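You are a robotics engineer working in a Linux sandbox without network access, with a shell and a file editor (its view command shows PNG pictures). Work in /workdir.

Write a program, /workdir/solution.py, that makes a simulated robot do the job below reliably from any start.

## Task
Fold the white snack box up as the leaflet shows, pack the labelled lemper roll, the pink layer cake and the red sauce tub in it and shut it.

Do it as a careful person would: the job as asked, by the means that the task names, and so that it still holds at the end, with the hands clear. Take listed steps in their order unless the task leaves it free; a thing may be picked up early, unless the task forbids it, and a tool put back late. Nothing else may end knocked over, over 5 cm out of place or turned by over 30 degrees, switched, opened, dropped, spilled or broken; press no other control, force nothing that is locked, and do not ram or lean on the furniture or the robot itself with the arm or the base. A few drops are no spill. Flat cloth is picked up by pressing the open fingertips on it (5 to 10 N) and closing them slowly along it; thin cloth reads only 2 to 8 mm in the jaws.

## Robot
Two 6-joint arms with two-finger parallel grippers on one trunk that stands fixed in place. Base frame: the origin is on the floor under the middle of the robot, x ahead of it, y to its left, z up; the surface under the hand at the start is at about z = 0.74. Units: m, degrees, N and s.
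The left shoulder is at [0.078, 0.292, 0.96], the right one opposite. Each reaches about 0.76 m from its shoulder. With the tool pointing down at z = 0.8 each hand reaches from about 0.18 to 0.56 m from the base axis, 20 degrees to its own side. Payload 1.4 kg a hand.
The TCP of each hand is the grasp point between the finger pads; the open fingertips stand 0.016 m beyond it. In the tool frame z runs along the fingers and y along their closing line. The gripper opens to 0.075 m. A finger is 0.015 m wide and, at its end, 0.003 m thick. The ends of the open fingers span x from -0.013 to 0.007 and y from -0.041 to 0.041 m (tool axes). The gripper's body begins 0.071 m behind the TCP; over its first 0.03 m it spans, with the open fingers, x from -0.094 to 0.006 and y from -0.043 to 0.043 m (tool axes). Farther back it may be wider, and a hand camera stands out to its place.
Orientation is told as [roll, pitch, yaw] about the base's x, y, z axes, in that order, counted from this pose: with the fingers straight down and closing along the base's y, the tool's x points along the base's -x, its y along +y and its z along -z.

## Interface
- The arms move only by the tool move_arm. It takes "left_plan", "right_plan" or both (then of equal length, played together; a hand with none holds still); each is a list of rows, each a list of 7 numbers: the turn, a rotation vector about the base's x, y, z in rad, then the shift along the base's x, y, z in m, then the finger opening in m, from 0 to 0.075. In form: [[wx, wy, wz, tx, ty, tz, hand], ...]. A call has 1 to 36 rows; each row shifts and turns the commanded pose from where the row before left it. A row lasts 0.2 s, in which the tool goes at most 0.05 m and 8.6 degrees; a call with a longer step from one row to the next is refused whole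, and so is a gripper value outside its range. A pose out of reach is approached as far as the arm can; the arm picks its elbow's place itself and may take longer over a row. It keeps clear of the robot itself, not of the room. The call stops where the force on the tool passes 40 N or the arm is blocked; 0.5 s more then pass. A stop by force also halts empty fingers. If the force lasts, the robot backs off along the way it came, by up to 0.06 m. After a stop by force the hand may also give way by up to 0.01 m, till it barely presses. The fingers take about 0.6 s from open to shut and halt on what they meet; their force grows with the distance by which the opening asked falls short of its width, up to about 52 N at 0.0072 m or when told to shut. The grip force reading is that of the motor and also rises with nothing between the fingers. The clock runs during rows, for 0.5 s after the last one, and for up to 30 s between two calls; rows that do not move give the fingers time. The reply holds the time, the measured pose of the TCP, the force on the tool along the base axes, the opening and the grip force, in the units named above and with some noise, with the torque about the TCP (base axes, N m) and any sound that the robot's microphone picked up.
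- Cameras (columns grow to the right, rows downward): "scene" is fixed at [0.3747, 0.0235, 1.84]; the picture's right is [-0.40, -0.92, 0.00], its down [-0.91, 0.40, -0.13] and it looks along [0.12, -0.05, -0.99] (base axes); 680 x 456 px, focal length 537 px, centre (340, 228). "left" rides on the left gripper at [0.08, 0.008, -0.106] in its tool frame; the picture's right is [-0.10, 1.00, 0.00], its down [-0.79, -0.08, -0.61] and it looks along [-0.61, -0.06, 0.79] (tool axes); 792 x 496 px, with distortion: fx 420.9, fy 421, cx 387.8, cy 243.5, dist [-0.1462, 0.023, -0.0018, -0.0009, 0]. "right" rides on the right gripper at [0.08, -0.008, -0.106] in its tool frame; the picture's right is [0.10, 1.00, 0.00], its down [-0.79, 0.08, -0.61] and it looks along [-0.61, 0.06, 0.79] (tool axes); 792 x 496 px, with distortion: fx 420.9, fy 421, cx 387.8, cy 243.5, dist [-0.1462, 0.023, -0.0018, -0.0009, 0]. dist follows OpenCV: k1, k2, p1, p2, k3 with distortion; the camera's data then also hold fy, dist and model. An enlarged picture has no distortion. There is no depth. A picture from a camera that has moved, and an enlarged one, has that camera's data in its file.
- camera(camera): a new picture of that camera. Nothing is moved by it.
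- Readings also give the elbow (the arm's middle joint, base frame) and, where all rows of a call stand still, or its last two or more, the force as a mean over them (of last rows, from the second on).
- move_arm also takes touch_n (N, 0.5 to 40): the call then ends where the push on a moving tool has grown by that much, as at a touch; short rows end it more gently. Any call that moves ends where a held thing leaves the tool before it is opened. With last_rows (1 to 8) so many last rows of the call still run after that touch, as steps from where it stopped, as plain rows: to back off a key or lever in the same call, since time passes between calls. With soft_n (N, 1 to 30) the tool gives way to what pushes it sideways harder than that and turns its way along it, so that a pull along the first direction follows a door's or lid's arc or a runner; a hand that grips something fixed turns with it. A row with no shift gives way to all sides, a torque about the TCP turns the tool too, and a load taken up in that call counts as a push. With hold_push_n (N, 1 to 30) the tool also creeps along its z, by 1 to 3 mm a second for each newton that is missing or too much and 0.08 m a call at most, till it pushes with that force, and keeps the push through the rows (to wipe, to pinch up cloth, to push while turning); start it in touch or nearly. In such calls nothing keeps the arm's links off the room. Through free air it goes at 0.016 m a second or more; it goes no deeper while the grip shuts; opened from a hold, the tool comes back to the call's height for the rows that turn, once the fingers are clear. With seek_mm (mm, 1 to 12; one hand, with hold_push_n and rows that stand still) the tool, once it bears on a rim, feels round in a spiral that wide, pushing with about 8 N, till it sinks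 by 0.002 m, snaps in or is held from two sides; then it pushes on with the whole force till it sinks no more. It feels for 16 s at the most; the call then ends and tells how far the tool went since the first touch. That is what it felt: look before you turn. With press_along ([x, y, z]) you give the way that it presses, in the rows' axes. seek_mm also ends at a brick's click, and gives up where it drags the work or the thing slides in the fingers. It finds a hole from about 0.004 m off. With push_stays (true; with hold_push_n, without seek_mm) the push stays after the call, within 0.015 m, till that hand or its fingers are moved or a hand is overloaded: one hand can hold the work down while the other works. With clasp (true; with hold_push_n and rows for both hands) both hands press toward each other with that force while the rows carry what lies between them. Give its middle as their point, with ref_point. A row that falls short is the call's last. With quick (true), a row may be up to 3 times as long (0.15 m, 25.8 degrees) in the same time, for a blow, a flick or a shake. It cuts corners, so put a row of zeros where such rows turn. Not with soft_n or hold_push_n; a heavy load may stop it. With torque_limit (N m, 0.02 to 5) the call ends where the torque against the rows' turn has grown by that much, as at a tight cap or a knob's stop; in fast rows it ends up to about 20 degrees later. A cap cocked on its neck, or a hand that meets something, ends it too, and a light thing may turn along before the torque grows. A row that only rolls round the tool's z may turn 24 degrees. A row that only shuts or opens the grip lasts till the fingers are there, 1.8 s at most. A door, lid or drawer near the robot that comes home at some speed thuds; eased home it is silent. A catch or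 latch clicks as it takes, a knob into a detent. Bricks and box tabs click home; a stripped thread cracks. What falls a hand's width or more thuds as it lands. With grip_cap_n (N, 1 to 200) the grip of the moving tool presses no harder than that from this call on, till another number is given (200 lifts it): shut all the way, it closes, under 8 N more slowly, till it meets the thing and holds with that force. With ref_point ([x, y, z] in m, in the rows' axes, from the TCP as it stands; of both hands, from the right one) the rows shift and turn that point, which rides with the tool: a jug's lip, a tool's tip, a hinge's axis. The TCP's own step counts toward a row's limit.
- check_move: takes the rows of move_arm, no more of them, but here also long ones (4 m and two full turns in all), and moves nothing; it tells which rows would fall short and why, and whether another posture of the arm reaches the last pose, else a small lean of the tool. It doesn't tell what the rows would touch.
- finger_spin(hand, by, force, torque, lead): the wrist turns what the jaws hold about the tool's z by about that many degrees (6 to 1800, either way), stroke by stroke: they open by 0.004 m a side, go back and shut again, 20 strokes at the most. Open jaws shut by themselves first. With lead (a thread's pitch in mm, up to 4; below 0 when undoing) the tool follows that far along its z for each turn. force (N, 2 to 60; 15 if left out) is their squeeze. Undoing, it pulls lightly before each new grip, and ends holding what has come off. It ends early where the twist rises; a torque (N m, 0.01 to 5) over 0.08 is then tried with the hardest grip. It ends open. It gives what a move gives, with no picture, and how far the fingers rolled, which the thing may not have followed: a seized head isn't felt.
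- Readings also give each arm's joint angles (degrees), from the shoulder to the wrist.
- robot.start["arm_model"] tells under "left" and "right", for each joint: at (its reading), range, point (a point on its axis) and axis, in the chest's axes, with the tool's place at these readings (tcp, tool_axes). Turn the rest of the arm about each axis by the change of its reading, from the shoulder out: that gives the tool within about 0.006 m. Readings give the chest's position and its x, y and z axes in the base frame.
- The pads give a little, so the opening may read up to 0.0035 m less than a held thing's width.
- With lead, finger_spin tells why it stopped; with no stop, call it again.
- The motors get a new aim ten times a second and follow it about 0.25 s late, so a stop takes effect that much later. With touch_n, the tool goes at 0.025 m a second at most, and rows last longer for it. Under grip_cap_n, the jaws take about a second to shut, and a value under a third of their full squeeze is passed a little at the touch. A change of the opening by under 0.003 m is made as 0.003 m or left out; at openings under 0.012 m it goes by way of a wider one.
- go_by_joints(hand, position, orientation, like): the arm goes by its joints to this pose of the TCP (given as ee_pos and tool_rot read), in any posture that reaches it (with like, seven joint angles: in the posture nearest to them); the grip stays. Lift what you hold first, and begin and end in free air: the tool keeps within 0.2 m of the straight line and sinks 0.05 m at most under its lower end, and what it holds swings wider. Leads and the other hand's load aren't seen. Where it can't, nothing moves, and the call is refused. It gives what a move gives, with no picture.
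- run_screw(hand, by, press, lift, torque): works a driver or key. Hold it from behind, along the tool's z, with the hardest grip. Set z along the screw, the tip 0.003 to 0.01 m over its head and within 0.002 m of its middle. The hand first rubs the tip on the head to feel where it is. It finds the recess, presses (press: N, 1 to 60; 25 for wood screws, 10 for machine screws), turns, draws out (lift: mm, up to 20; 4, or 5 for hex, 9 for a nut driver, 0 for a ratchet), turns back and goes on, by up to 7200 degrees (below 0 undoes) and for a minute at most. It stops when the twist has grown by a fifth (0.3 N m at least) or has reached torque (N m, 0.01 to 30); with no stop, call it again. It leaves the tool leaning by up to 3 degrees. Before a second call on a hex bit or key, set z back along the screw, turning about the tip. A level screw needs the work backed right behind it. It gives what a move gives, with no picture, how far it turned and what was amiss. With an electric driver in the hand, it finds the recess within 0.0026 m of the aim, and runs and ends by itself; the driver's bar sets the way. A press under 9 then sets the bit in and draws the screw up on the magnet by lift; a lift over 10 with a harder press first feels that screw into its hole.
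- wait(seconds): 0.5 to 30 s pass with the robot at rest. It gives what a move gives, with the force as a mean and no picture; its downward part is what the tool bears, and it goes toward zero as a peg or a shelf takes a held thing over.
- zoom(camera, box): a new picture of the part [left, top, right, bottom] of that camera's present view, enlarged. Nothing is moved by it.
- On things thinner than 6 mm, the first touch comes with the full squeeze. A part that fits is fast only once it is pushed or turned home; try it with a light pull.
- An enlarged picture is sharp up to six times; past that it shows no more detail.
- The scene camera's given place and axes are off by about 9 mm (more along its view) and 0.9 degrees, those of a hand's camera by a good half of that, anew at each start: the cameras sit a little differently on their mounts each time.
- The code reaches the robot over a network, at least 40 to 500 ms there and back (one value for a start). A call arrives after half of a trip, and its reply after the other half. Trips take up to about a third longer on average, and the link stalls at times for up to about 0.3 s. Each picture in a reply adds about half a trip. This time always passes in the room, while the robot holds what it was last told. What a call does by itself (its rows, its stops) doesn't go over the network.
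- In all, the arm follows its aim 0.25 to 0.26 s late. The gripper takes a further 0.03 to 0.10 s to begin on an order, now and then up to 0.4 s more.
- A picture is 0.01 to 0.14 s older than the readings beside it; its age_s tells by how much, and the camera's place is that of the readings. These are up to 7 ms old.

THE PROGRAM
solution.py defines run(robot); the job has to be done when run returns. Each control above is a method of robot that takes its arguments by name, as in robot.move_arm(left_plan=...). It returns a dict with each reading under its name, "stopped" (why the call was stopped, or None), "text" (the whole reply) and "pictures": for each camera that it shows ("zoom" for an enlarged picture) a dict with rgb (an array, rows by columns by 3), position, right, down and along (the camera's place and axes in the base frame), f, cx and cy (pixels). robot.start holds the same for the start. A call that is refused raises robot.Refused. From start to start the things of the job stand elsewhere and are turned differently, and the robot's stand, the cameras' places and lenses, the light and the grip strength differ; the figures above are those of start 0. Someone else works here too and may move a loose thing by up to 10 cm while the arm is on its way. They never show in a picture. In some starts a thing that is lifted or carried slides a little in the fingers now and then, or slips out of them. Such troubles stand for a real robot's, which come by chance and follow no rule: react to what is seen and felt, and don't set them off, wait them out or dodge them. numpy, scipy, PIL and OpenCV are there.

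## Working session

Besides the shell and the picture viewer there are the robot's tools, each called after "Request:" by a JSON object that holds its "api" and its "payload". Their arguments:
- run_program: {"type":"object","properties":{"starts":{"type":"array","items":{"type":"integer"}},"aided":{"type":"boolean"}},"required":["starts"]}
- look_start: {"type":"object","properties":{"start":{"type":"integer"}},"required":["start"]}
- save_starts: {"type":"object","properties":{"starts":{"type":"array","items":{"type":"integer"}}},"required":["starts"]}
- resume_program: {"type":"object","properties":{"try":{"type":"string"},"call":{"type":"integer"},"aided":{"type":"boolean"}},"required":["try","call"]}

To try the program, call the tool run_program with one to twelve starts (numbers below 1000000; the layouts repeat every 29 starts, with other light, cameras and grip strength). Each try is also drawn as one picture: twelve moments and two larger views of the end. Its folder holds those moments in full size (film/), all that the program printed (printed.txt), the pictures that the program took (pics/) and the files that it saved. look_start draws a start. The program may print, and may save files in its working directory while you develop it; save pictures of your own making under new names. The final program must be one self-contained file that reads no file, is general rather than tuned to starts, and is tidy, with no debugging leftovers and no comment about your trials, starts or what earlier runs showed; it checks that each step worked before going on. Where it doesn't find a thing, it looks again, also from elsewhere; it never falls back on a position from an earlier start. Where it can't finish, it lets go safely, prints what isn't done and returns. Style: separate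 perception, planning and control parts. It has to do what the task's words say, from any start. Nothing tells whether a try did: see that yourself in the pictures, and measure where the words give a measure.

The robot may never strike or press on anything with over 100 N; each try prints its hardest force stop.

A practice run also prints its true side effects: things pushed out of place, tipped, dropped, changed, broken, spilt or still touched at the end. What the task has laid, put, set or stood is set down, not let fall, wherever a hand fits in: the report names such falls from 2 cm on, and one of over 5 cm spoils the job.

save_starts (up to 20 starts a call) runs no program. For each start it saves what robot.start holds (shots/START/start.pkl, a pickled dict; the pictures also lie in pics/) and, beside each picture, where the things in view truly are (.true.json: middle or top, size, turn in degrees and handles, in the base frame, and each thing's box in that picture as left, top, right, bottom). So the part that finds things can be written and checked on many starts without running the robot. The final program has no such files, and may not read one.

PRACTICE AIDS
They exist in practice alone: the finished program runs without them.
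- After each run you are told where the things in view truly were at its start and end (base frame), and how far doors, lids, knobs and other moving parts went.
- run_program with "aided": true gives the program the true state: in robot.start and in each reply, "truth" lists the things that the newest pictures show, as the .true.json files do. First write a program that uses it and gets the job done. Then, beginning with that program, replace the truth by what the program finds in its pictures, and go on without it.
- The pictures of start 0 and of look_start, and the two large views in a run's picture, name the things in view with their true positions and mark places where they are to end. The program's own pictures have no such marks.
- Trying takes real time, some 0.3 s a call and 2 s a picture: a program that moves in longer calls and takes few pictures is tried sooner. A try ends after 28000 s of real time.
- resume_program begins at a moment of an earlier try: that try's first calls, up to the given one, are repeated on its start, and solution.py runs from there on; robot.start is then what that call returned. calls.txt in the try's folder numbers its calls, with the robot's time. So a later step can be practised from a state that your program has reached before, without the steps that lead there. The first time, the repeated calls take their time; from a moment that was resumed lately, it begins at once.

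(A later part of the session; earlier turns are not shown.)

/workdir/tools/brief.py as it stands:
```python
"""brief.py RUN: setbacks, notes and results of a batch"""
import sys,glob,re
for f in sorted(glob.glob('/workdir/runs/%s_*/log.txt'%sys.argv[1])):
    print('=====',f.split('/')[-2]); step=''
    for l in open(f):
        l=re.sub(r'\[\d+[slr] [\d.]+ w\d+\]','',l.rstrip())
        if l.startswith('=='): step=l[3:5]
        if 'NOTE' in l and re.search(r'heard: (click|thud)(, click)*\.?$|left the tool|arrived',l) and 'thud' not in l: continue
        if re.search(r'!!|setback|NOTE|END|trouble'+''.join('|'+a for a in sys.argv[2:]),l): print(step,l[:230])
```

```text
truly, at the start (base frame, m): white snack box middle [0.321, -0.121, 0.741], turned -111.0 degrees; labelled lemper roll middle [0.46, 0.319, 0.757], turned -119.0 degrees; white snack box inside top [0.325, -0.122, 0.743], turned -111.0 degrees; pink layer cake middle [0.229, 0.192, 0.751], turned -141.0 degrees; red sauce tub middle [0.331, -0.39, 0.753], turned 122.0 degrees; white snack box left inner wall middle [0.395, 0.067, 0.741], turned to 0.0 degrees (shut 90.0, open 0.0); white snack box left front ear middle [0.28, 0.027, 0.741], turned to -0.0 degrees (shut 90.0, open 0.0); white snack box left wall top middle [0.382, 0.034, 0.741], turned to 0.0 degrees (shut 90.0, open 0.0); white snack box left outer wall middle [0.369, 0.001, 0.741], turned to 0.0 degrees (shut 90.0, open 0.0); white snack box left back ear middle [0.452, -0.041, 0.741], turned to 0.0 degrees (shut 90.0, open 0.0); white snack box right outer wall middle [0.273, -0.243, 0.741], turned to 0.0 degrees (shut 90.0, open 0.0); white snack box front wall middle [0.234, -0.087, 0.741], turned to 0.0 degrees (shut 90.0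, open 0.0); white snack box right wall top middle [0.26, -0.276, 0.741], turned to 0.0 degrees (shut 90.0, open 0.0); white snack box right front ear middle [0.19, -0.201, 0.741], turned to -0.0 degrees (shut 90.0, open 0.0); white snack box right back ear middle [0.363, -0.269, 0.741], turned to 0.0 degrees (shut 90.0, open 0.0); white snack box right inner wall middle [0.247, -0.309, 0.741], turned to 0.0 degrees (shut 90.0, open 0.0)
truly, at the end (base frame, m): white snack box middle [0.436, 0.005, 0.741], turned -87.0 degrees; white snack box right wall top middle [0.441, -0.09, 0.807], turned to 87.7 degrees (shut 90.0, open 0.0); white snack box right front ear middle [0.407, -0.091, 0.773], turned to 89.5 degrees (shut 90.0, open 0.0); white snack box left wall top middle [0.432, 0.1, 0.807], turned to 87.7 degrees (shut 90.0, open 0.0); white snack box left front ear middle [0.397, 0.099, 0.773], turned to 89.5 degrees (shut 90.0, open 0.0); white snack box right outer wall middle [0.441, -0.093, 0.774], turned to 89.6 degrees (shut 90.0, open 0.0); white snack box left outer wall middle [0.431, 0.104, 0.774], turned to 89.6 degrees (shut 90.0, open 0.0); white snack box right inner wall middle [0.441, -0.086, 0.775], turned to 91.7 degrees (shut 90.0, open 0.0); white snack box left inner wall middle [0.432, 0.097, 0.775], turned to 91.7 degrees (shut 90.0, open 0.0); white snack box right lid wing middle [0.441, -0.081, 0.78], turned to 91.5 degrees (shut 90.0, open 0.0); white snack box left lid wing middle [0.433, 0.091, 0.78], turned to 92.2 degrees (shut 90.0, open 0.0); white snack box front wall middle [0.375, 0.002, 0.774], turned to 89.2 degrees (shut 90.0, open 0.0); white snack box tuck flap middle [0.378, 0.002, 0.773], turned to 88.6 degrees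 (shut 90.0, open 0.0); white snack box lid middle [0.437, 0.005, 0.804], turned to 91.1 degrees (shut 90.0, open 0.0)
truly, parts that move: white snack box left inner wall turns from 90 (shut) to 0 (open) degrees: 0 at the start, 0 to 107.3 on the way, 91.7 at the end; white snack box left front ear turns from 90 (shut) to 0 (open) degrees: -0 at the start, -0 to 91.2 on the way, 89.5 at the end; white snack box left wall top turns from 90 (shut) to 0 (open) degrees: 0 at the start, 0 to 91.7 on the way, 87.7 at the end; white snack box left outer wall turns from 90 (shut) to 0 (open) degrees: 0 at the start, -1.9 to 90.2 on the way, 89.6 at the end; white snack box left back ear turns from 90 (shut) to 0 (open) degrees: 0 at the start, -2.8 to 106.6 on the way, 89.6 at the end; white snack box right outer wall turns from 90 (shut) to 0 (open) degrees: 0 at the start, 0 to 90.3 on the way, 89.6 at the end; white snack box front wall turns from 90 (shut) to 0 (open) degrees: 0 at the start, -4 to 117.2 on the way, 89.2 at the end; white snack box right wall top turns from 90 (shut) to 0 (open) degrees: 0 at the start, -0.1 to 90.4 on the way, 87.7 at the end
ok | setbacks 2 | lid=91.1? flap=88.6?

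start 409: the program ran to its end; ended at 765 s after 387 calls; force stops 2, the hardest at 40 N; side effects: none; picture: runs/145_start409/film.png
truly, at the start (base frame, m): white snack box middle [0.321, -0.121, 0.741], turned -111.0 degrees; labelled lemper roll middle [0.46, 0.319, 0.757], turned -119.0 degrees; white snack box inside top [0.325, -0.122, 0.743], turned -111.0 degrees; pink layer cake middle [0.229, 0.192, 0.751], turned -141.0 degrees; red sauce tub middle [0.331, -0.39, 0.753], turned 122.0 degrees; white snack box back wall middle [0.409, -0.155, 0.741], turned to -0.0 degrees (shut 90.0, open 0.0); white snack box right back ear middle [0.363, -0.269, 0.741], turned to 0.0 degrees (shut 90.0, open 0.0); white snack box right outer wall middle [0.273, -0.243, 0.741], turned to 0.0 degrees (shut 90.0, open 0.0); white snack box lid middle [0.495, -0.189, 0.741], turned to -0.0 degrees (shut 90.0, open 0.0); white snack box right wall top middle [0.26, -0.276, 0.741], turned to 0.0 degrees (shut 90.0, open 0.0); white snack box right lid wing middle [0.455, -0.293, 0.741], turned to 0.0 degrees (shut 90.0, open 0.0); white snack box front wall middle [0.234, -0.087, 0.741], turned to 0.0 degrees (shut 90.0, open 0.0); white snack box left front ear middle [0.28, 0.027, 0.741], turned to -0.0 degrees (shut 90.0, open 0.0); white snack box left back ear middle [0.452, -0.041, 0.741], turned to 0.0 degrees (shut 90.0, open 0.0); white snack box right front ear middle [0.19, -0.201, 0.741], turned to -0.0 degrees (shut 90.0, open 0.0); white snack box right inner wall middle [0.247, -0.309, 0.741], turned to 0.0 degrees (shut 90.0, open 0.0)
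truly, at the end (base frame, m): white snack box middle [0.445, 0.009, 0.741], turned -86.0 degrees; white snack box left wall top middle [0.439, 0.104, 0.807], turned to 87.7 degrees (shut 90.0, open 0.0); white snack box left front ear middle [0.405, 0.102, 0.773], turned to 89.5 degrees (shut 90.0, open 0.0); white snack box right front ear middle [0.417, -0.088, 0.773], turned to 89.5 degrees (shut 90.0, open 0.0); white snack box right wall top middle [0.452, -0.086, 0.807], turned to 87.7 degrees (shut 90.0, open 0.0); white snack box left outer wall middle [0.439, 0.108, 0.774], turned to 89.6 degrees (shut 90.0, open 0.0); white snack box left inner wall middle [0.439, 0.1, 0.775], turned to 91.7 degrees (shut 90.0, open 0.0); white snack box right outer wall middle [0.452, -0.089, 0.774], turned to 89.6 degrees (shut 90.0, open 0.0); white snack box left lid wing middle [0.44, 0.095, 0.78], turned to 92.0 degrees (shut 90.0, open 0.0); white snack box right inner wall middle [0.452, -0.082, 0.775], turned to 91.7 degrees (shut 90.0, open 0.0); white snack box right lid wing middle [0.452, -0.077, 0.78], turned to 92.3 degrees (shut 90.0, open 0.0); white snack box front wall middle [0.384, 0.005, 0.774], turned to 89.2 degrees (shut 90.0, open 0.0); white snack box tuck flap middle [0.387, 0.005, 0.773], turned to 88.6 degrees (shut 90.0, open 0.0)
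truly, parts that move: white snack box back wall turns from 90 (shut) to 0 (open) degrees: -0 at the start, -0 to 138.7 on the way, 91.1 at the end; white snack box right back ear turns from 90 (shut) to 0 (open) degrees: 0 at the start, 0 to 117.4 on the way, 89.5 at the end; white snack box right outer wall turns from 90 (shut) to 0 (open) degrees: 0 at the start, 0 to 90.3 on the way, 89.6 at the end; white snack box lid turns from 90 (shut) to 0 (open) degrees: -0 at the start, -4.4 to 91.1 on the way, 91.1 at the end; white snack box right wall top turns from 90 (shut) to 0 (open) degrees: 0 at the start, 0 to 90.7 on the way, 87.7 at the end; white snack box right lid wing turns from 90 (shut) to 0 (open) degrees: 0 at the start, 0 to 172 on the way, 92.3 at the end; white snack box front wall turns from 90 (shut) to 0 (open) degrees: 0 at the start, -3.7 to 117.2 on the way, 89.2 at the end; white snack box left front ear turns from 90 (shut) to 0 (open) degrees: -0 at the start, -0 to 91.4 on the way, 89.5 at the end
ok | setbacks 0 | lid=91.1? flap=88.6?

start 353: the program ran to its end; ended at 728 s after 399 calls; force stops 1, the hardest at 40 N; side effects: none; picture: runs/145_start353/film.png
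truly, at the start (base frame, m): white snack box middle [0.445, -0.192, 0.741], turned -10.0 degrees; labelled lemper roll middle [0.243, 0.081, 0.757], turned -167.0 degrees; white snack box inside top [0.446, -0.188, 0.743], turned -10.0 degrees; pink layer cake middle [0.246, 0.201, 0.751], turned -155.0 degrees; red sauce tub middle [0.401, -0.572, 0.753], turned 132.0 degrees; white snack box left front ear middle [0.308, -0.262, 0.741], turned to -0.0 degrees (shut 90.0, open 0.0); white snack box left lid wing middle [0.369, 0.012, 0.741], turned to 0.0 degrees (shut 90.0, open 0.0); white snack box left back ear middle [0.341, -0.079, 0.741], turned to 0.0 degrees (shut 90.0, open 0.0); white snack box front wall middle [0.429, -0.284, 0.741], turned to 0.0 degrees (shut 90.0, open 0.0); white snack box left outer wall middle [0.316, -0.169, 0.741], turned to 0.0 degrees (shut 90.0, open 0.0); white snack box left inner wall middle [0.246, -0.156, 0.741], turned to 0.0 degrees (shut 90.0, open 0.0); white snack box left wall top middle [0.281, -0.163, 0.741], turned to 0.0 degrees (shut 90.0, open 0.0); white snack box lid middle [0.478, -0.008, 0.741], turned to -0.0 degrees (shut 90.0, open 0.0); white snack box back wall middle [0.462, -0.099, 0.741], turned to -0.0 degrees (shut 90.0, open 0.0); white snack box tuck flap middle [0.494, 0.079, 0.741], turned to -0.0 degrees (shut 90.0, open 0.0); white snack box right front ear middle [0.549, -0.305, 0.741], turned to -0.0 degrees (shut 90.0, open 0.0)
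truly, at the end (base frame, m): white snack box middle [0.426, 0.005, 0.741], turned -88.0 degrees; white snack box left wall top middle [0.422, 0.1, 0.807], turned to 87.6 degrees (shut 90.0, open 0.0); white snack box left front ear middle [0.388, 0.099, 0.773], turned to 89.5 degrees (shut 90.0, open 0.0); white snack box right wall top middle [0.429, -0.09, 0.807], turned to 89.6 degrees (shut 90.0, open 0.0); white snack box right front ear middle [0.395, -0.092, 0.773], turned to 89.5 degrees (shut 90.0, open 0.0); white snack box left outer wall middle [0.422, 0.103, 0.774], turned to 89.6 degrees (shut 90.0, open 0.0); white snack box left inner wall middle [0.422, 0.096, 0.775], turned to 91.8 degrees (shut 90.0, open 0.0); white snack box left lid wing middle [0.423, 0.092, 0.78], turned to 89.7 degrees (shut 90.0, open 0.0); white snack box right outer wall middle [0.429, -0.094, 0.774], turned to 89.6 degrees (shut 90.0, open 0.0); white snack box right inner wall middle [0.429, -0.087, 0.775], turned to 89.8 degrees (shut 90.0, open 0.0); white snack box right lid wing middle [0.429, -0.082, 0.78], turned to 91.5 degrees (shut 90.0, open 0.0); white snack box front wall middle [0.364, 0.003, 0.774], turned to 89.2 degrees (shut 90.0, open 0.0); white snack box tuck flap middle [0.367, 0.003, 0.773], turned to 88.6 degrees (shut 90.0, open 0.0); white snack box lid middle [0.426, 0.005, 0.804], turned to 91.1 degrees (shut 90.0, open 0.0)
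truly, parts that move: white snack box left front ear turns from 90 (shut) to 0 (open) degrees: -0 at the start, -0 to 91.1 on the way, 89.5 at the end; white snack box left lid wing turns from 90 (shut) to 0 (open) degrees: 0 at the start, 0 to 172 on the way, 89.7 at the end; white snack box left back ear turns from 90 (shut) to 0 (open) degrees: 0 at the start, -1.1 to 117.2 on the way, 89.6 at the end; white snack box front wall turns from 90 (shut) to 0 (open) degrees: 0 at the start, -4.4 to 117.3 on the way, 89.2 at the end; white snack box left outer wall turns from 90 (shut) to 0 (open) degrees: 0 at the start, 0 to 90.4 on the way, 89.6 at the end; white snack box left inner wall turns from 90 (shut) to 0 (open) degrees: 0 at the start, 0 to 118 on the way, 91.8 at the end; white snack box left wall top turns from 90 (shut) to 0 (open) degrees: 0 at the start, 0 to 90 on the way, 87.6 at the end; white snack box lid turns from 90 (shut) to 0 (open) degrees: -0 at the start, -4 to 91.1 on the way, 91.1 at the end
ok | setbacks 1 | lid=91.1? flap=88.6?

start 358: the program ran to its end; ended at 728 s after 408 calls; force stops 1, the hardest at 40 N; side effects: none; picture: runs/145_start358/film.png
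truly, at the start (base frame, m): white snack box middle [0.456, 0.024, 0.741], turned 123.0 degrees; labelled lemper roll middle [0.246, 0.284, 0.757], turned 25.0 degrees; white snack box inside top [0.453, 0.021, 0.743], turned 123.0 degrees; pink layer cake middle [0.537, 0.333, 0.751], turned 115.0 degrees; red sauce tub middle [0.28, -0.287, 0.753], turned 53.0 degrees; white snack box right inner wall middle [0.347, 0.194, 0.741], turned to 0.0 degrees (shut 90.0, open 0.0); white snack box right wall top middle [0.366, 0.164, 0.741], turned to 0.0 degrees (shut 90.0, open 0.0); white snack box right outer wall middle [0.386, 0.134, 0.741], turned to 0.0 degrees (shut 90.0, open 0.0); white snack box lid middle [0.299, -0.077, 0.741], turned to -0.0 degrees (shut 90.0, open 0.0); white snack box right front ear middle [0.468, 0.177, 0.741], turned to -0.0 degrees (shut 90.0, open 0.0); white snack box right lid wing middle [0.239, 0.016, 0.741], turned to 0.0 degrees (shut 90.0, open 0.0); white snack box right back ear middle [0.312, 0.077, 0.741], turned to 0.0 degrees (shut 90.0, open 0.0); white snack box tuck flap middle [0.225, -0.125, 0.741], turned to -0.0 degrees (shut 90.0, open 0.0); white snack box back wall middle [0.377, -0.027, 0.741], turned to -0.0 degrees (shut 90.0, open 0.0); white snack box left lid wing middle [0.359, -0.171, 0.741], turned to 0.0 degrees (shut 90.0, open 0.0); white snack box left back ear middle [0.444, -0.13, 0.741], turned to 0.0 degrees (shut 90.0, open 0.0)
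truly, at the end (base frame, m): white snack box middle [0.415, 0.012, 0.741], turned -85.0 degrees; white snack box left wall top middle [0.407, 0.107, 0.807], turned to 89.3 degrees (shut 90.0, open 0.0); white snack box right front ear middle [0.389, -0.085, 0.773], turned to 89.5 degrees (shut 90.0, open 0.0); white snack box right wall top middle [0.424, -0.082, 0.807], turned to 87.9 degrees (shut 90.0, open 0.0); white snack box left outer wall middle [0.407, 0.111, 0.774], turned to 89.6 degrees (shut 90.0, open 0.0); white snack box right outer wall middle [0.424, -0.086, 0.774], turned to 89.6 degrees (shut 90.0, open 0.0); white snack box left inner wall middle [0.408, 0.103, 0.775], turned to 90.0 degrees (shut 90.0, open 0.0); white snack box left lid wing middle [0.408, 0.099, 0.78], turned to 90.1 degrees (shut 90.0, open 0.0); white snack box right inner wall middle [0.423, -0.079, 0.775], turned to 91.5 degrees (shut 90.0, open 0.0); white snack box right lid wing middle [0.423, -0.074, 0.78], turned to 90.8 degrees (shut 90.0, open 0.0); white snack box front wall middle [0.354, 0.007, 0.774], turned to 89.2 degrees (shut 90.0, open 0.0); white snack box tuck flap middle [0.357, 0.007, 0.773], turned to 88.6 degrees (shut 90.0, open 0.0)
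truly, parts that move: white snack box right inner wall turns from 90 (shut) to 0 (open) degrees: 0 at the start, 0 to 113.4 on the way, 91.5 at the end; white snack box right wall top turns from 90 (shut) to 0 (open) degrees: 0 at the start, 0 to 90.5 on the way, 87.9 at the end; white snack box right outer wall turns from 90 (shut) to 0 (open) degrees: 0 at the start, 0 to 90.4 on the way, 89.6 at the end; white snack box lid turns from 90 (shut) to 0 (open) degrees: -0 at the start, -5.1 to 91.1 on the way, 91.1 at the end; white snack box right front ear turns from 90 (shut) to 0 (open) degrees: -0 at the start, -0 to 90.9 on the way, 89.5 at the end; white snack box right lid wing turns from 90 (shut) to 0 (open) degrees: 0 at the start, 0 to 172 on the way, 90.8 at the end; white snack box right back ear turns from 90 (shut) to 0 (open) degrees: 0 at the start, 0 to 117.1 on the way, 89.5 at the end; white snack box tuck flap turns from 90 (shut) to 0 (open) degrees: -0 at the start, -0 to 134.2 on the way, 88.6 at the end
ok | setbacks 1 | lid=91.1? flap=88.6?
```

```bash
cd /workdir; python3 tools/brief.py 145 | cut -c1-220 | grep -v "END ok"; sed -n '/== 1 lay/,/MARK 1 /p' runs/145_start401/log.txt | cut -c1-200 | head -40; sed -n '/== 11 /,$p' runs/145_start401/log.txt | cut -c1-250
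```

```text
===== 145_start351
12 !! confirm_snack:2238 < pick:2256 < move:2302 < pack:2379 < <lambda>:2802
12 #259 setback: the layer cake is not where it was box d(-9,14,1) |
===== 145_start352
===== 145_start353
1    NOTE 62 stopped in row 4 (left hand): the force on the tool passed its limit at 40 N (the readings are from after the stop); the commanded pose is now the measured one
1  #62 trouble cake at [440 429] err(-206,-290,-56) z6 tilt1 open [53.8, 75.0]
1  !! play:1867 < follow:1834 < carry:2279 < move:2309 < move_aside:2344 < park:2329
1  #67 setback: stopped in row 4 (left hand): the force on the tool passed its limit at 40 N (the readings are from after the stop); the commanded pose is now the measured one r(-131,-235,189)F(0,0,0)o75 box d(2,1,1) |
===== 145_start358
8    NOTE 221 stopped in row 1 (right hand): the force on the tool passed its limit at 40 N (the readings are from after the stop); the commanded pose is now the measured one
11 !! confirm_snack:2238 < pick:2256 < move:2302 < pack:2379 < <lambda>:2802
11 #255 setback: the lemper roll is not where it was l(-252,-93,68)F(-0,0,-0)o75 box d(-12,-9,2) |
===== 145_start372
===== 145_start380
1    NOTE 60 stopped in row 4 (left hand): the force on the tool passed its limit at 40 N (the readings are from after the stop); the commanded pose is now the measured one
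1  #60 trouble roll at [370 318] err(-6,-6,1) z0 tilt0 cake at [353 412] err(-132,-219,-44) z6 tilt1 open [55.2, 75.0]
1  !! play:1867 < follow:1834 < carry:2279 < move:2309 < move_aside:2344 < park:2329
1  #65 setback: stopped in row 4 (left hand): the force on the tool passed its limit at 40 N (the readings are from after the stop); the commanded pose is now the measured one box d(-7,10,1) |
1    NOTE 85 stopped in row 2 (left hand): the force on the tool passed its limit at 40 N (the readings are from after the stop); the commanded pose is now the measured one
1  !! play:1867 < follow:1834 < let_go:2122 < set_down:2287 < move:2314 < move_aside:2344 < park:2329
1  #85 setback: stopped in row 2 (left hand): the force on the tool passed its limit at 40 N (the readings are from after the stop); the commanded pose is now the measured one box d(-7,10,1) |
===== 145_start381
9    NOTE 234 stopped in row 1 (left hand): the force on the tool passed its limit at 40 N (the readings are from after the stop); the commanded pose is now the measured one
===== 145_start401
11 !! way_into_box:2369 < pack:2379 < <lambda>:2802
11 #291 setback: there is no way to get the lemper roll into the box box d(-19,-2,3) |
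11 !! way_into_box:2369 < pack:2379 < <lambda>:2802
11 #338 setback: there is no way to get the lemper roll into the box box d(-19,-2,3) |
11 !! way_into_box:2369 < pack:2379 < <lambda>:2802
11 #386 setback: there is no way to get the lemper roll into the box box d(-18,-2,3) |
11 !! way_into_box:2369 < pack:2379 < <lambda>:2802
11 #430 setback: there is no way to get the lemper roll into the box box d(-18,-2,3) |
11 !! way_into_box:2369 < pack:2379 < <lambda>:2802 Setback('there is no way to get the lemper roll into the box')
11 END FAILED in 11 pack the lemper roll at call 476: Setback('there is no way to get the lemper roll into the box') | front=89.4? back=89.4? flap=1.2? fe+=89.5 be+=89.5 o+=89.6 r+=84.0 i+=95.3 fe-=89.5 be-=89.5? o-=89.6
===== 145_start409
8    NOTE 227 stopped in row 1 (right hand): the force on the tool passed its limit at 40 N (the readings are from after the stop); the commanded pose is now the measured one
9    NOTE 248 stopped in row 1 (left hand): the force on the tool passed its limit at 40 N (the readings are from after the stop); the commanded pose is now the measured one
===== 145_start410
===== 145_start430
8    NOTE 230 stopped in row 1 (left hand): the force on the tool passed its limit at 40 N (the readings are from after the stop); the commanded pose is now the measured one
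===== 145_start459
12 !! confirm_snack:2238 < pick:2256 < move:2302 < pack:2379 < <lambda>:2802
12 #292 setback: the layer cake is not where it was box d(-18,-2,2) |
== 1 lay the blank out
[9s 0.78 w117][10s 0.86 w350]#26 snacks [0.81] roll at [509 155] err(10,-16,0) z0 tilt0 open [75.0, 75.0]
#28 seen 0.75 open [75.0, 75.0]
#30 seen 0.71 roll at [509 155] err(6,-15,-1) z0 tilt0 open [75.0, 75.0]
  NOTE 33 stopped in row 9 (left hand): the held thing left the tool; the commanded pose is now the measured one
#34 gripped roll at [511 157] err(4,-16,-1) z1 tilt0 open [54.8, 75.0]
#35 has force 2.2 share 0.37 roll at [510 157] err(5,-16,-1) z1 tilt0 open [54.8, 75.0]
#37 has force 1.8 share 0.38 roll at [562 348] err(-47,-207,-6) z15 tilt0 open [54.8, 75.0]
#39 set down roll at [560 348] err(-45,-207,-6) z0 tilt0 open [54.8, 75.0]
#43 snacks [0.78] roll at [560 348] err(17,-20,-0) z0 tilt0 open [74.7, 75.0]
[11s 0.78 w117][12s 0.86 w350]#46 snacks [0.9] cake at [685  35] err(5,-22,-1) z0 tilt0 open [74.7, 75.0]
#48 seen 0.80 open [16.6, 75.0]
#50 set down raked cake at [628  54] err(60,-40,-2) z0 tilt0 open [0.0, 75.0]
#52 snacks [0.9] cake at [628  54] err(6,-20,-2) z0 tilt0 open [75.0, 75.0]
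#54 seen 0.80 open [75.0, 75.0]
#56 seen 0.74 cake at [628  54] err(5,-19,-2) z0 tilt0 open [75.0, 75.0]
  NOTE 59 stopped in row 9 (left hand): the held thing left the tool; the commanded pose is now the measured one
#60 gripped cake at [628  53] err(7,-19,-1) z0 tilt0 open [53.9, 75.0]
#61 has force 3.8 share 0.46 open [53.9, 75.0]
#63 has force 3.0 share 0.50 cake at [354 379] err(281,-345,59) z11 tilt0 open [53.9, 75.0]
#65 set down cake at [353 379] err(282,-345,59) z0 tilt0 open [53.9, 75.0]
#69 snacks [0.92] cake at [353 379] err(18,-12,0) z0 tilt0 open [74.8, 75.0]
[13s 0.78 w117][14s 0.86 w350]#72 snacks [0.96]  tub at [ 491 -540] err(-13,-12,0) z0 tilt0 open [74.8, 75.0]
[15s 0.78 w117][16s 0.86 w350]#74 blank r(102,-224,190)F(0,0,0)o75 box d(-11,5,2) | 
[17s 0.86 w205]#79 slid l(-257,-31,6)F(-3,-2,-6)o0 r(-67,115,1)F(-1,2,-7)o0 box d(-112,23,25) | 
[18s 0.72 w115][19s 0.83 w375]#84 blank box d(-10,7,2) | 
[20s 0.80 w245]#88 slid l(-209,149,4)F(-3,-1,-6)o0 r(29,24,-1)F(-0,2,-5)o0 box d(-73,48,25) | 
[21s 0.73 w115][22s 0.82 w352]#93 blank box d(-9,10,2) | 
[23s 0.80 w239]#97 slid r(70,30,1)F(0,2,-6)o0 box d(-45,60,25) | 
[24s 0.69 w114][25s 0.80 w350]#102 blank box d(-7,12,2) | 
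[26s 0.76 w241]#106 slid l(55,226,4)F(-2,1,-6)o0 r(36,-93,-1)F(3,1,-5)o0 box d(-2,14,4) | 
[27s 0.69 w114][28s 0.79 w350]#111 blank box d(-6,12,2) | 
[29s 0.69 w114][30s 0.79 w350]#114 snacks [0.78] roll at [560 348] err(17,-17,-0) z0 tilt0 open [75.0, 75.0]
[31s 0.70 w114][32s 0.79 w350]#117 snacks [0.91] cake at [353 379] err(18,-10,-1) z0 tilt0 open [75.0, 75.0]
[33s 0.70 w114][34s 0.79 w350]#120 snacks [0.96]  tub at [ 491 -540] err(-13,-12,0) z0 tilt0 open [75.0, 75.0]
[35l 0.85 w258][36l 0.69 w279][37l 0.86 w174][38l 0.86 w127][39l 0.79 w301][40r 0.85 w243][41r 0.72 w347][42r 0.86 w178][43r 0.83 w231][44r 0.79 w312][45s 0.79 w350]#143 looked box d(-3,17,2) | 
MARK 1 call 143 t=248
== 11 pack the lemper roll
[67s 0.75 w190]#249 looked box d(-20,-3,3) | front=89.3? back=89.2? r+=89.4 o-=89.6 r-=89.3
#250 snacks [0.78] roll at [560 348] err(16,-26,2) z0 tilt0 open [75.0, 75.0]
#252 seen 0.73 open [75.0, 75.0]
#254 seen 0.71 roll at [560 348] err(14,-26,-5) z0 tilt0 open [75.0, 75.0]
#257 gripped roll at [561 348] err(14,-25,-5) z0 tilt1 open [55.4, 75.0]
#258 has force 1.7 share 0.36 open [55.4, 75.0]
#260 has force 2.0 share 0.38 roll at [557 344] err(18,-21,-9) z7 tilt0 open [55.4, 75.0]
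#262 set down roll at [556 344] err(19,-21,-8) z0 tilt1 open [55.4, 75.0]
#265 snacks [0.78] roll at [557 344] err(16,-27,-2) z0 tilt0 open [75.0, 75.0]
[68s 0.74 w193]#266 looked box d(-20,-3,3) | 
[69s 0.74 w192][70s 0.74 w200]#274 looked box d(-19,-2,3) | r+=87.9 i+=91.4
#276 seen 0.73 open [75.0, 74.7]
#278 seen 0.71 roll at [557 344] err(13,-27,-4) z0 tilt0 open [75.0, 74.7]
  NOTE 281 stopped in row 10 (left hand): the held thing left the tool; the commanded pose is now the measured one
#282 gripped roll at [556 345] err(15,-25,-2) z0 tilt0 open [53.9, 74.7]
#283 has force 2.2 share 0.36 open [53.9, 74.7]
#285 has force 2.2 share 0.37 roll at [555 344] err(16,-24,3) z6 tilt1 open [53.9, 74.7]
#287 set down roll at [557 343] err(14,-23,3) z0 tilt0 open [53.9, 74.7]
#291 snacks [0.78] roll at [557 343] err(16,-26,-1) z0 tilt0 open [74.8, 74.7]
!! way_into_box:2369 < pack:2379 < <lambda>:2802
#291 setback: there is no way to get the lemper roll into the box box d(-19,-2,3) | 
Trying again: there is no way to get the lemper roll into the box.
[71s 0.74 w200]#292 looked box d(-19,-2,3) | 
#293 snacks [0.76] roll at [557 343] err(17,-25,-4) z0 tilt0 open [74.8, 74.7]
#295 seen 0.74 open [74.8, 74.7]
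#297 seen 0.72 roll at [557 343] err(13,-25,-3) z0 tilt0 open [74.8, 74.7]
  NOTE 300 stopped in row 10 (left hand): the held thing left the tool; the commanded pose is now the measured one
#301 gripped roll at [557 344] err(14,-26,-3) z0 tilt0 open [55.9, 74.7]
#302 has force 1.1 share 0.38 open [55.9, 74.7]
#304 has force 3.7 share 0.29 roll at [555 343] err(16,-25,-1) z0 tilt0 open [52.4, 74.7]
  NOTE 306 stopped in row 1 (left hand): the held thing left the tool; the commanded pose is now the measured one
#307 set down roll at [556 343] err(15,-25,-1) z0 tilt0 open [55.5, 74.7]
#311 snacks [0.76] roll at [556 343] err(15,-26,-1) z0 tilt0 open [75.0, 74.7]
[72s 0.74 w201]#312 looked box d(-19,-2,3) | 
[73s 0.74 w200][74s 0.74 w203]#321 looked box d(-19,-2,3) | r+=86.8 i+=92.5
#323 seen 0.72 open [75.0, 74.5]
#325 seen 0.70 roll at [556 343] err(14,-26,-2) z0 tilt0 open [75.0, 74.5]
  NOTE 328 stopped in row 9 (left hand): the held thing left the tool; the commanded pose is now the measured one
#329 gripped roll at [556 343] err(14,-26,-0) z0 tilt0 open [54.6, 74.5]
#330 has force 2.0 share 0.38 open [54.6, 74.5]
#332 has force 1.3 share 0.39 roll at [554 343] err(16,-26,2) z6 tilt1 open [54.6, 74.5]
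#334 set down roll at [556 344] err(14,-27,2) z0 tilt0 open [54.6, 74.5]
#338 snacks [0.76] roll at [557 344] err(15,-26,-3) z0 tilt0 open [74.5, 74.5]
!! way_into_box:2369 < pack:2379 < <lambda>:2802
#338 setback: there is no way to get the lemper roll into the box box d(-19,-2,3) | 
Trying again: there is no way to get the lemper roll into the box.
[75s 0.73 w202]#339 looked box d(-19,-2,3) | 
#340 snacks [0.76] roll at [557 344] err(15,-26,-3) z0 tilt0 open [74.5, 74.5]
#342 seen 0.71 open [74.5, 74.5]
#344 seen 0.70 roll at [557 344] err(13,-26,-2) z0 tilt0 open [74.5, 74.5]
  NOTE 347 stopped in row 9 (left hand): the held thing left the tool; the commanded pose is now the measured one
#348 gripped roll at [557 345] err(15,-27,-3) z0 tilt0 open [55.4, 74.5]
#349 has force 2.8 share 0.38 open [55.4, 74.5]
  NOTE 350 stopped in row 2 (left hand): the held thing left the tool; the commanded pose is now the measured one
#351 has force 1.1 share 0.39 roll at [554 343] err(18,-25,-2) z5 tilt1 open [55.0, 74.5]
#353 has force 1.5 share 0.38 open [55.0, 74.5]
#355 set down roll at [557 343] err(15,-25,-2) z0 tilt0 open [55.0, 74.5]
#359 snacks [0.76] roll at [557 343] err(15,-26,-2) z0 tilt0 open [75.0, 74.5]
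[76s 0.74 w203]#360 looked box d(-19,-2,3) | 
[77s 0.74 w199][78s 0.75 w203]#369 looked box d(-18,-2,3) | r+=85.9 i+=93.5
#371 seen 0.71 open [75.0, 75.0]
#373 seen 0.69 roll at [557 343] err(12,-26,-2) z0 tilt0 open [75.0, 75.0]
  NOTE 376 stopped in row 9 (left hand): the held thing left the tool; the commanded pose is now the measured one
#377 gripped roll at [556 343] err(14,-26,-3) z0 tilt0 open [54.4, 75.0]
#378 has force 1.2 share 0.38 open [54.4, 75.0]
#380 has force 1.6 share 0.38 roll at [553 343] err(17,-26,-2) z3 tilt1 open [54.4, 75.0]
#382 set down roll at [556 343] err(14,-26,-1) z0 tilt0 open [54.4, 75.0]
#386 snacks [0.75] roll at [556 343] err(15,-25,3) z0 tilt0 open [75.0, 75.0]
!! way_into_box:2369 < pack:2379 < <lambda>:2802
#386 setback: there is no way to get the lemper roll into the box box d(-18,-2,3) | 
Trying again: there is no way to get the lemper roll into the box.
[79s 0.74 w201]#387 looked box d(-18,-1,3) | 
#388 snacks [0.75] roll at [556 343] err(14,-24,0) z0 tilt0 open [75.0, 75.0]
#390 seen 0.71 open [75.0, 75.0]
#392 seen 0.69 roll at [556 343] err(13,-25,-2) z0 tilt0 open [75.0, 75.0]
#395 gripped roll at [556 344] err(14,-26,-3) z0 tilt0 open [54.4, 75.0]
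#396 has force 1.2 share 0.37 open [54.4, 75.0]
#398 has force 1.3 share 0.38 roll at [556 343] err(14,-25,-3) z7 tilt1 open [54.6, 75.0]
#400 set down roll at [557 343] err(13,-25,-2) z0 tilt0 open [54.6, 75.0]
#403 snacks [0.76] roll at [557 343] err(14,-26,0) z0 tilt0 open [74.5, 75.0]
[80s 0.74 w203]#404 looked box d(-18,-2,3) | 
[81s 0.74 w203][82s 0.75 w204]#413 looked box d(-18,-2,3) | r+=85.3
#415 seen 0.71 open [74.5, 75.0]
#417 seen 0.69 roll at [557 343] err(13,-26,0) z0 tilt0 open [74.5, 75.0]
  NOTE 420 stopped in row 10 (left hand): the held thing left the tool; the commanded pose is now the measured one
#421 gripped roll at [556 343] err(15,-26,-2) z0 tilt0 open [55.2, 75.0]
#422 has force 1.6 share 0.38 open [55.2, 75.0]
#424 has force 0.9 share 0.39 roll at [553 342] err(18,-25,0) z4 tilt1 open [55.0, 75.0]
#426 set down roll at [556 342] err(15,-25,0) z0 tilt0 open [55.4, 75.0]
#430 snacks [0.76] roll at [556 342] err(15,-25,-2) z0 tilt0 open [75.0, 75.0]
!! way_into_box:2369 < pack:2379 < <lambda>:2802
#430 setback: there is no way to get the lemper roll into the box box d(-18,-2,3) | 
Trying again: there is no way to get the lemper roll into the box.
[83s 0.74 w202]#431 looked box d(-18,-2,2) | 
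#432 snacks [0.76] roll at [556 342] err(14,-25,-1) z0 tilt0 open [75.0, 75.0]
#434 seen 0.70 open [75.0, 75.0]
#436 seen 0.69 roll at [556 342] err(13,-25,-1) z0 tilt0 open [75.0, 75.0]
  NOTE 439 stopped in row 9 (left hand): the held thing left the tool; the commanded pose is now the measured one
#440 gripped roll at [556 342] err(15,-25,-0) z0 tilt0 open [54.9, 75.0]
#441 has force 1.3 share 0.38 open [54.9, 75.0]
#443 has force 1.2 share 0.37 roll at [554 342] err(17,-25,4) z5 tilt1 open [54.9, 75.0]
#445 set down roll at [557 342] err(14,-25,3) z0 tilt0 open [54.8, 75.0]
#449 snacks [0.75] roll at [557 342] err(15,-26,-1) z0 tilt0 open [74.8, 75.0]
[84s 0.74 w204]#450 looked box d(-18,-2,3) | 
[85s 0.74 w201][86s 0.75 w204]#459 looked box d(-18,-2,3) | r+=84.0 i+=95.3
      est/true r+ 90/84, i+ 90/95
#461 seen 0.70 open [74.8, 75.0]
#463 seen 0.68 roll at [557 342] err(13,-26,-2) z0 tilt0 open [74.8, 75.0]
  NOTE 466 stopped in row 9 (left hand): the held thing left the tool; the commanded pose is now the measured one
#467 gripped roll at [557 343] err(13,-27,-3) z0 tilt0 open [53.2, 75.0]
#468 has force 1.2 share 0.38 open [53.2, 75.0]
#470 has force 1.2 share 0.38 roll at [554 342] err(16,-26,-3) z4 tilt1 open [53.2, 75.0]
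#472 set down roll at [557 342] err(13,-26,-3) z0 tilt0 open [53.2, 75.0]
#476 snacks [0.75] roll at [557 342] err(15,-24,0) z0 tilt0 open [75.0, 75.0]
!! way_into_box:2369 < pack:2379 < <lambda>:2802 Setback('there is no way to get the lemper roll into the box')
#477 failed box d(-18,-2,3) | 
END FAILED in 11 pack the lemper roll at call 476: Setback('there is no way to get the lemper roll into the box') | front=89.4? back=89.4? flap=1.2? fe+=89.5 be+=89.5 o+=89.6 r+=84.0 i+=95.3 fe-=89.5 be-=89.5? o-=89.6 r-=89.3 i-=90.0 w-=1.4
```

```bash
cd /workdir; ls; wc -l src/*; cat /tmp/far3.py; cat /tmp/stub.py; cat dev/R.py
```

```text
dev
marks
pics
runs
shots
solution.py
src
start0
tools
view
   162 src/a_math.py
   253 src/b_model.py
   530 src/c_vision.py
   809 src/d_plan.py
   170 src/e_control.py
   106 src/f_senses.py
   787 src/g_job.py
  2817 total
import sys,pickle,json,time; sys.path.insert(0,'/workdir/dev')
from H import *
for st in (343,314,322,294,323,301,307,316):
    m=pickle.load(open('/workdir/runs/142_start%d/0.pkl'%st,'rb')); J=m['J']
    swept=swept_points(J.carton,J.bench,J.tabletop)
    for name in J.loose:
        s=J.loose[name]; s.give=[k.give for k in SNACKS if k.name==name][0]
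        obs=J.obstacles(but=name)
        if not (crowding(s.foot,swept,[])>0.008 or not any(packing_grips(s,obs))): continue
        out='%d(%d) %s'%(st,st%29,name[-4:])
        for k in range(4):
            t=time.time(); others=[o for n,o in J.loose.items() if n!=name]
            plan=plan_parking(s,others,swept,J.tabletop,obs,0); g=plan and plan[0]
            out+=' | %s d%.3f '%((s.foot[:2]*1e3).round(),min(np.linalg.norm(level(s.foot-SHOULDER[h])) for h in HANDS))+('none' if not g else '%s h%d l%d t%d s%.0f'%(g.hand[0],g.heading,g.lean,g.tilt,g.short*1e3))+' %.1fs'%(time.time()-t)
            if g and g.sound(s): break
            r=plan_raking(s,obs)
            if not r: out+=' norake'; break
            d=r[1][4].point-r[1][3].point; out+=' RAKE %s %s lean %.0f'%(r[0][0],(d*1e3).round(),np.degrees(np.arccos(-r[1][0].axes[2,2]))); s=s.at(s.foot+d*0.68,s.yaw)
        if plan: J.loose[name]=plan[1][-1]
        print(out)
import sys,os; sys.path.insert(0,'/workdir/dev')
from R import *
def run(robot): main(robot)
"""step runner with logging for the whole pipeline"""
import pickle,sys,time,os,traceback,contextlib,glob
from H import *
SN={'lemper roll':'labelled lemper roll','layer cake':'pink layer cake','sauce tub':'red sauce tub'}
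class Run:
    def __init__(s,robot,mark=None):
        if mark:
            m=pickle.load(open('/workdir/runs/'+mark+'.pkl','rb')); s.spy=Spy(robot,m['n'],m['start'],m['true'],m['box']); s.spy.things=m['things']; s.J=m['J']
            s.J.arms.robot=s.J.eyes.robot=s.spy
        else:
            s.spy=Spy(robot); s.J=Job(s.spy)
        s.A,s.E,s.I=s.J.arms,s.J.estimate,s.J.eyes; s.last=dict(s.spy.true); s.k=0; s.said={}; s.hook()
    def hook(s):
        s.J.note=s.note
        def refine(view,*a,**k):
            f=Eyes.refine(s.I,view,*a,**k); s.k+=1
            g=f or s.E.fit_carton(view,s.E.robot_cover(view),s.E.x,a[0] if a else NEAR_SEARCH)
            print('[%d%s %s%s]'%(s.k,view.camera[0],g and '%.2f w%d'%(g.score,g.weight.sum()),'' if f else ' REJECTED'),end=''); Image.fromarray(draw_fit(view,g,s.E.robot_cover(view))).save('fit%02d.jpg'%s.k); return f
        s.I.refine=refine
    def mark(s,name):
        J=s.J; J.arms.robot=J.eyes.robot=None; del J.note,s.I.refine
        pickle.dump(dict(n=s.spy.n,start=s.spy.start,true=s.spy.true,box=s.spy.box,things=s.spy.things,J=J),open('%s.pkl'%name,'wb'))
        J.arms.robot=J.eyes.robot=s.spy; s.hook(); print('MARK',name,'call',s.spy.n,'t=%.0f'%getattr(s.spy,'time',0))
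    def note(s,text):
        C=s.E.carton()
        if text.startswith('setback'): print('!!',' < '.join('%s:%d'%(x.name,x.lineno) for x in traceback.extract_tb(sys.exc_info()[2])[:0:-1]))
        if text.startswith('measured'):
            k=eval(text[9:text.rindex(' ')]) if '(' in text else text.split()[1]; v=text.split()[-1]; text='measured %s %s true %s'%(tag(k),v[:4],s.spy.angles(k))
        if not text.startswith(('snacks','seen','gripped','set down','trouble','has force')): Lab.note(s,text)
        else:
            print('#%d %s'%(s.spy.n,text),end='')
            for n,k in s.J.loose.items():
                t=s.spy.things.get(SN[n]); key=(tuple(k.foot),t and tuple(t['centre'])); same=s.said.get(n)==key; s.said[n]=key
                if t and not same: print(' %s at %s err(%.0f,%.0f,%.0f) z%.0f tilt%s'%(n[-4:],(np.array(t['centre'][:2])*1e3).round().astype(int),*((k.foot-t['centre'])[:2]*1e3),0 if k.round else wrap(k.yaw-t['yaw'],180),(t['centre'][2]-TABLE-k.size[2]/2)*1e3,t.get('tilt')),end='')
            print(' open',[round(s.A.opening(h)*1e3,1) for h in HANDS])
        if text=='looked':
            bad=['%s %.0f/%.0f'%(tag(k),C.bends[k],v) for k,v in s.spy.true.items() if abs(C.bends[k]-v)>5 and k in s.spy.seen]
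            if bad: print('      est/true',', '.join(bad))
def main(robot,last=99,mark=None):
    """mark='075/13': go on after step 13 of run 075 at this start"""
    with open('log.txt','w',buffering=1) as f, contextlib.redirect_stdout(f):
        R=Run(robot,mark and mark.replace('/','_start%s/'%os.getcwd().split('start')[-1])); first=int(mark.split('/')[1])+1 if mark else 0; res='ok'
        for i,(name,step) in list(enumerate(job_steps(R.J)))[first:last+1]:
            print('==',i,name)
            try: R.J.persist(step); R.mark(i)
            except Exception as e:
                print('!!',' < '.join('%s:%d'%(x.name,x.lineno) for x in traceback.extract_tb(e.__traceback__)[:1:-1]),repr(e)); res='FAILED in %d %s at call %d: %r'%(i,name,R.spy.n,e); R.I.view('scene'); R.note('failed'); break
            if i==0: T=R.J.tabletop; print('side',R.J.bench.side); m=np.dstack([T.bare*90+(T.extent>0)*60,(T.extent>0)*100,T.covered*80]).astype(np.uint8); m[T.cells(T.fixtures)]=255; Image.fromarray(m[::-1,::-1]).save('map.png')
        R.I.view('scene'); print('END',res,'|',R.spy.angles())
    print(res,'| setbacks',open('log.txt').read().count('setback:'),'|',R.spy.angles(*[k for k in ('lid','flap') if k in R.spy.true]))
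```

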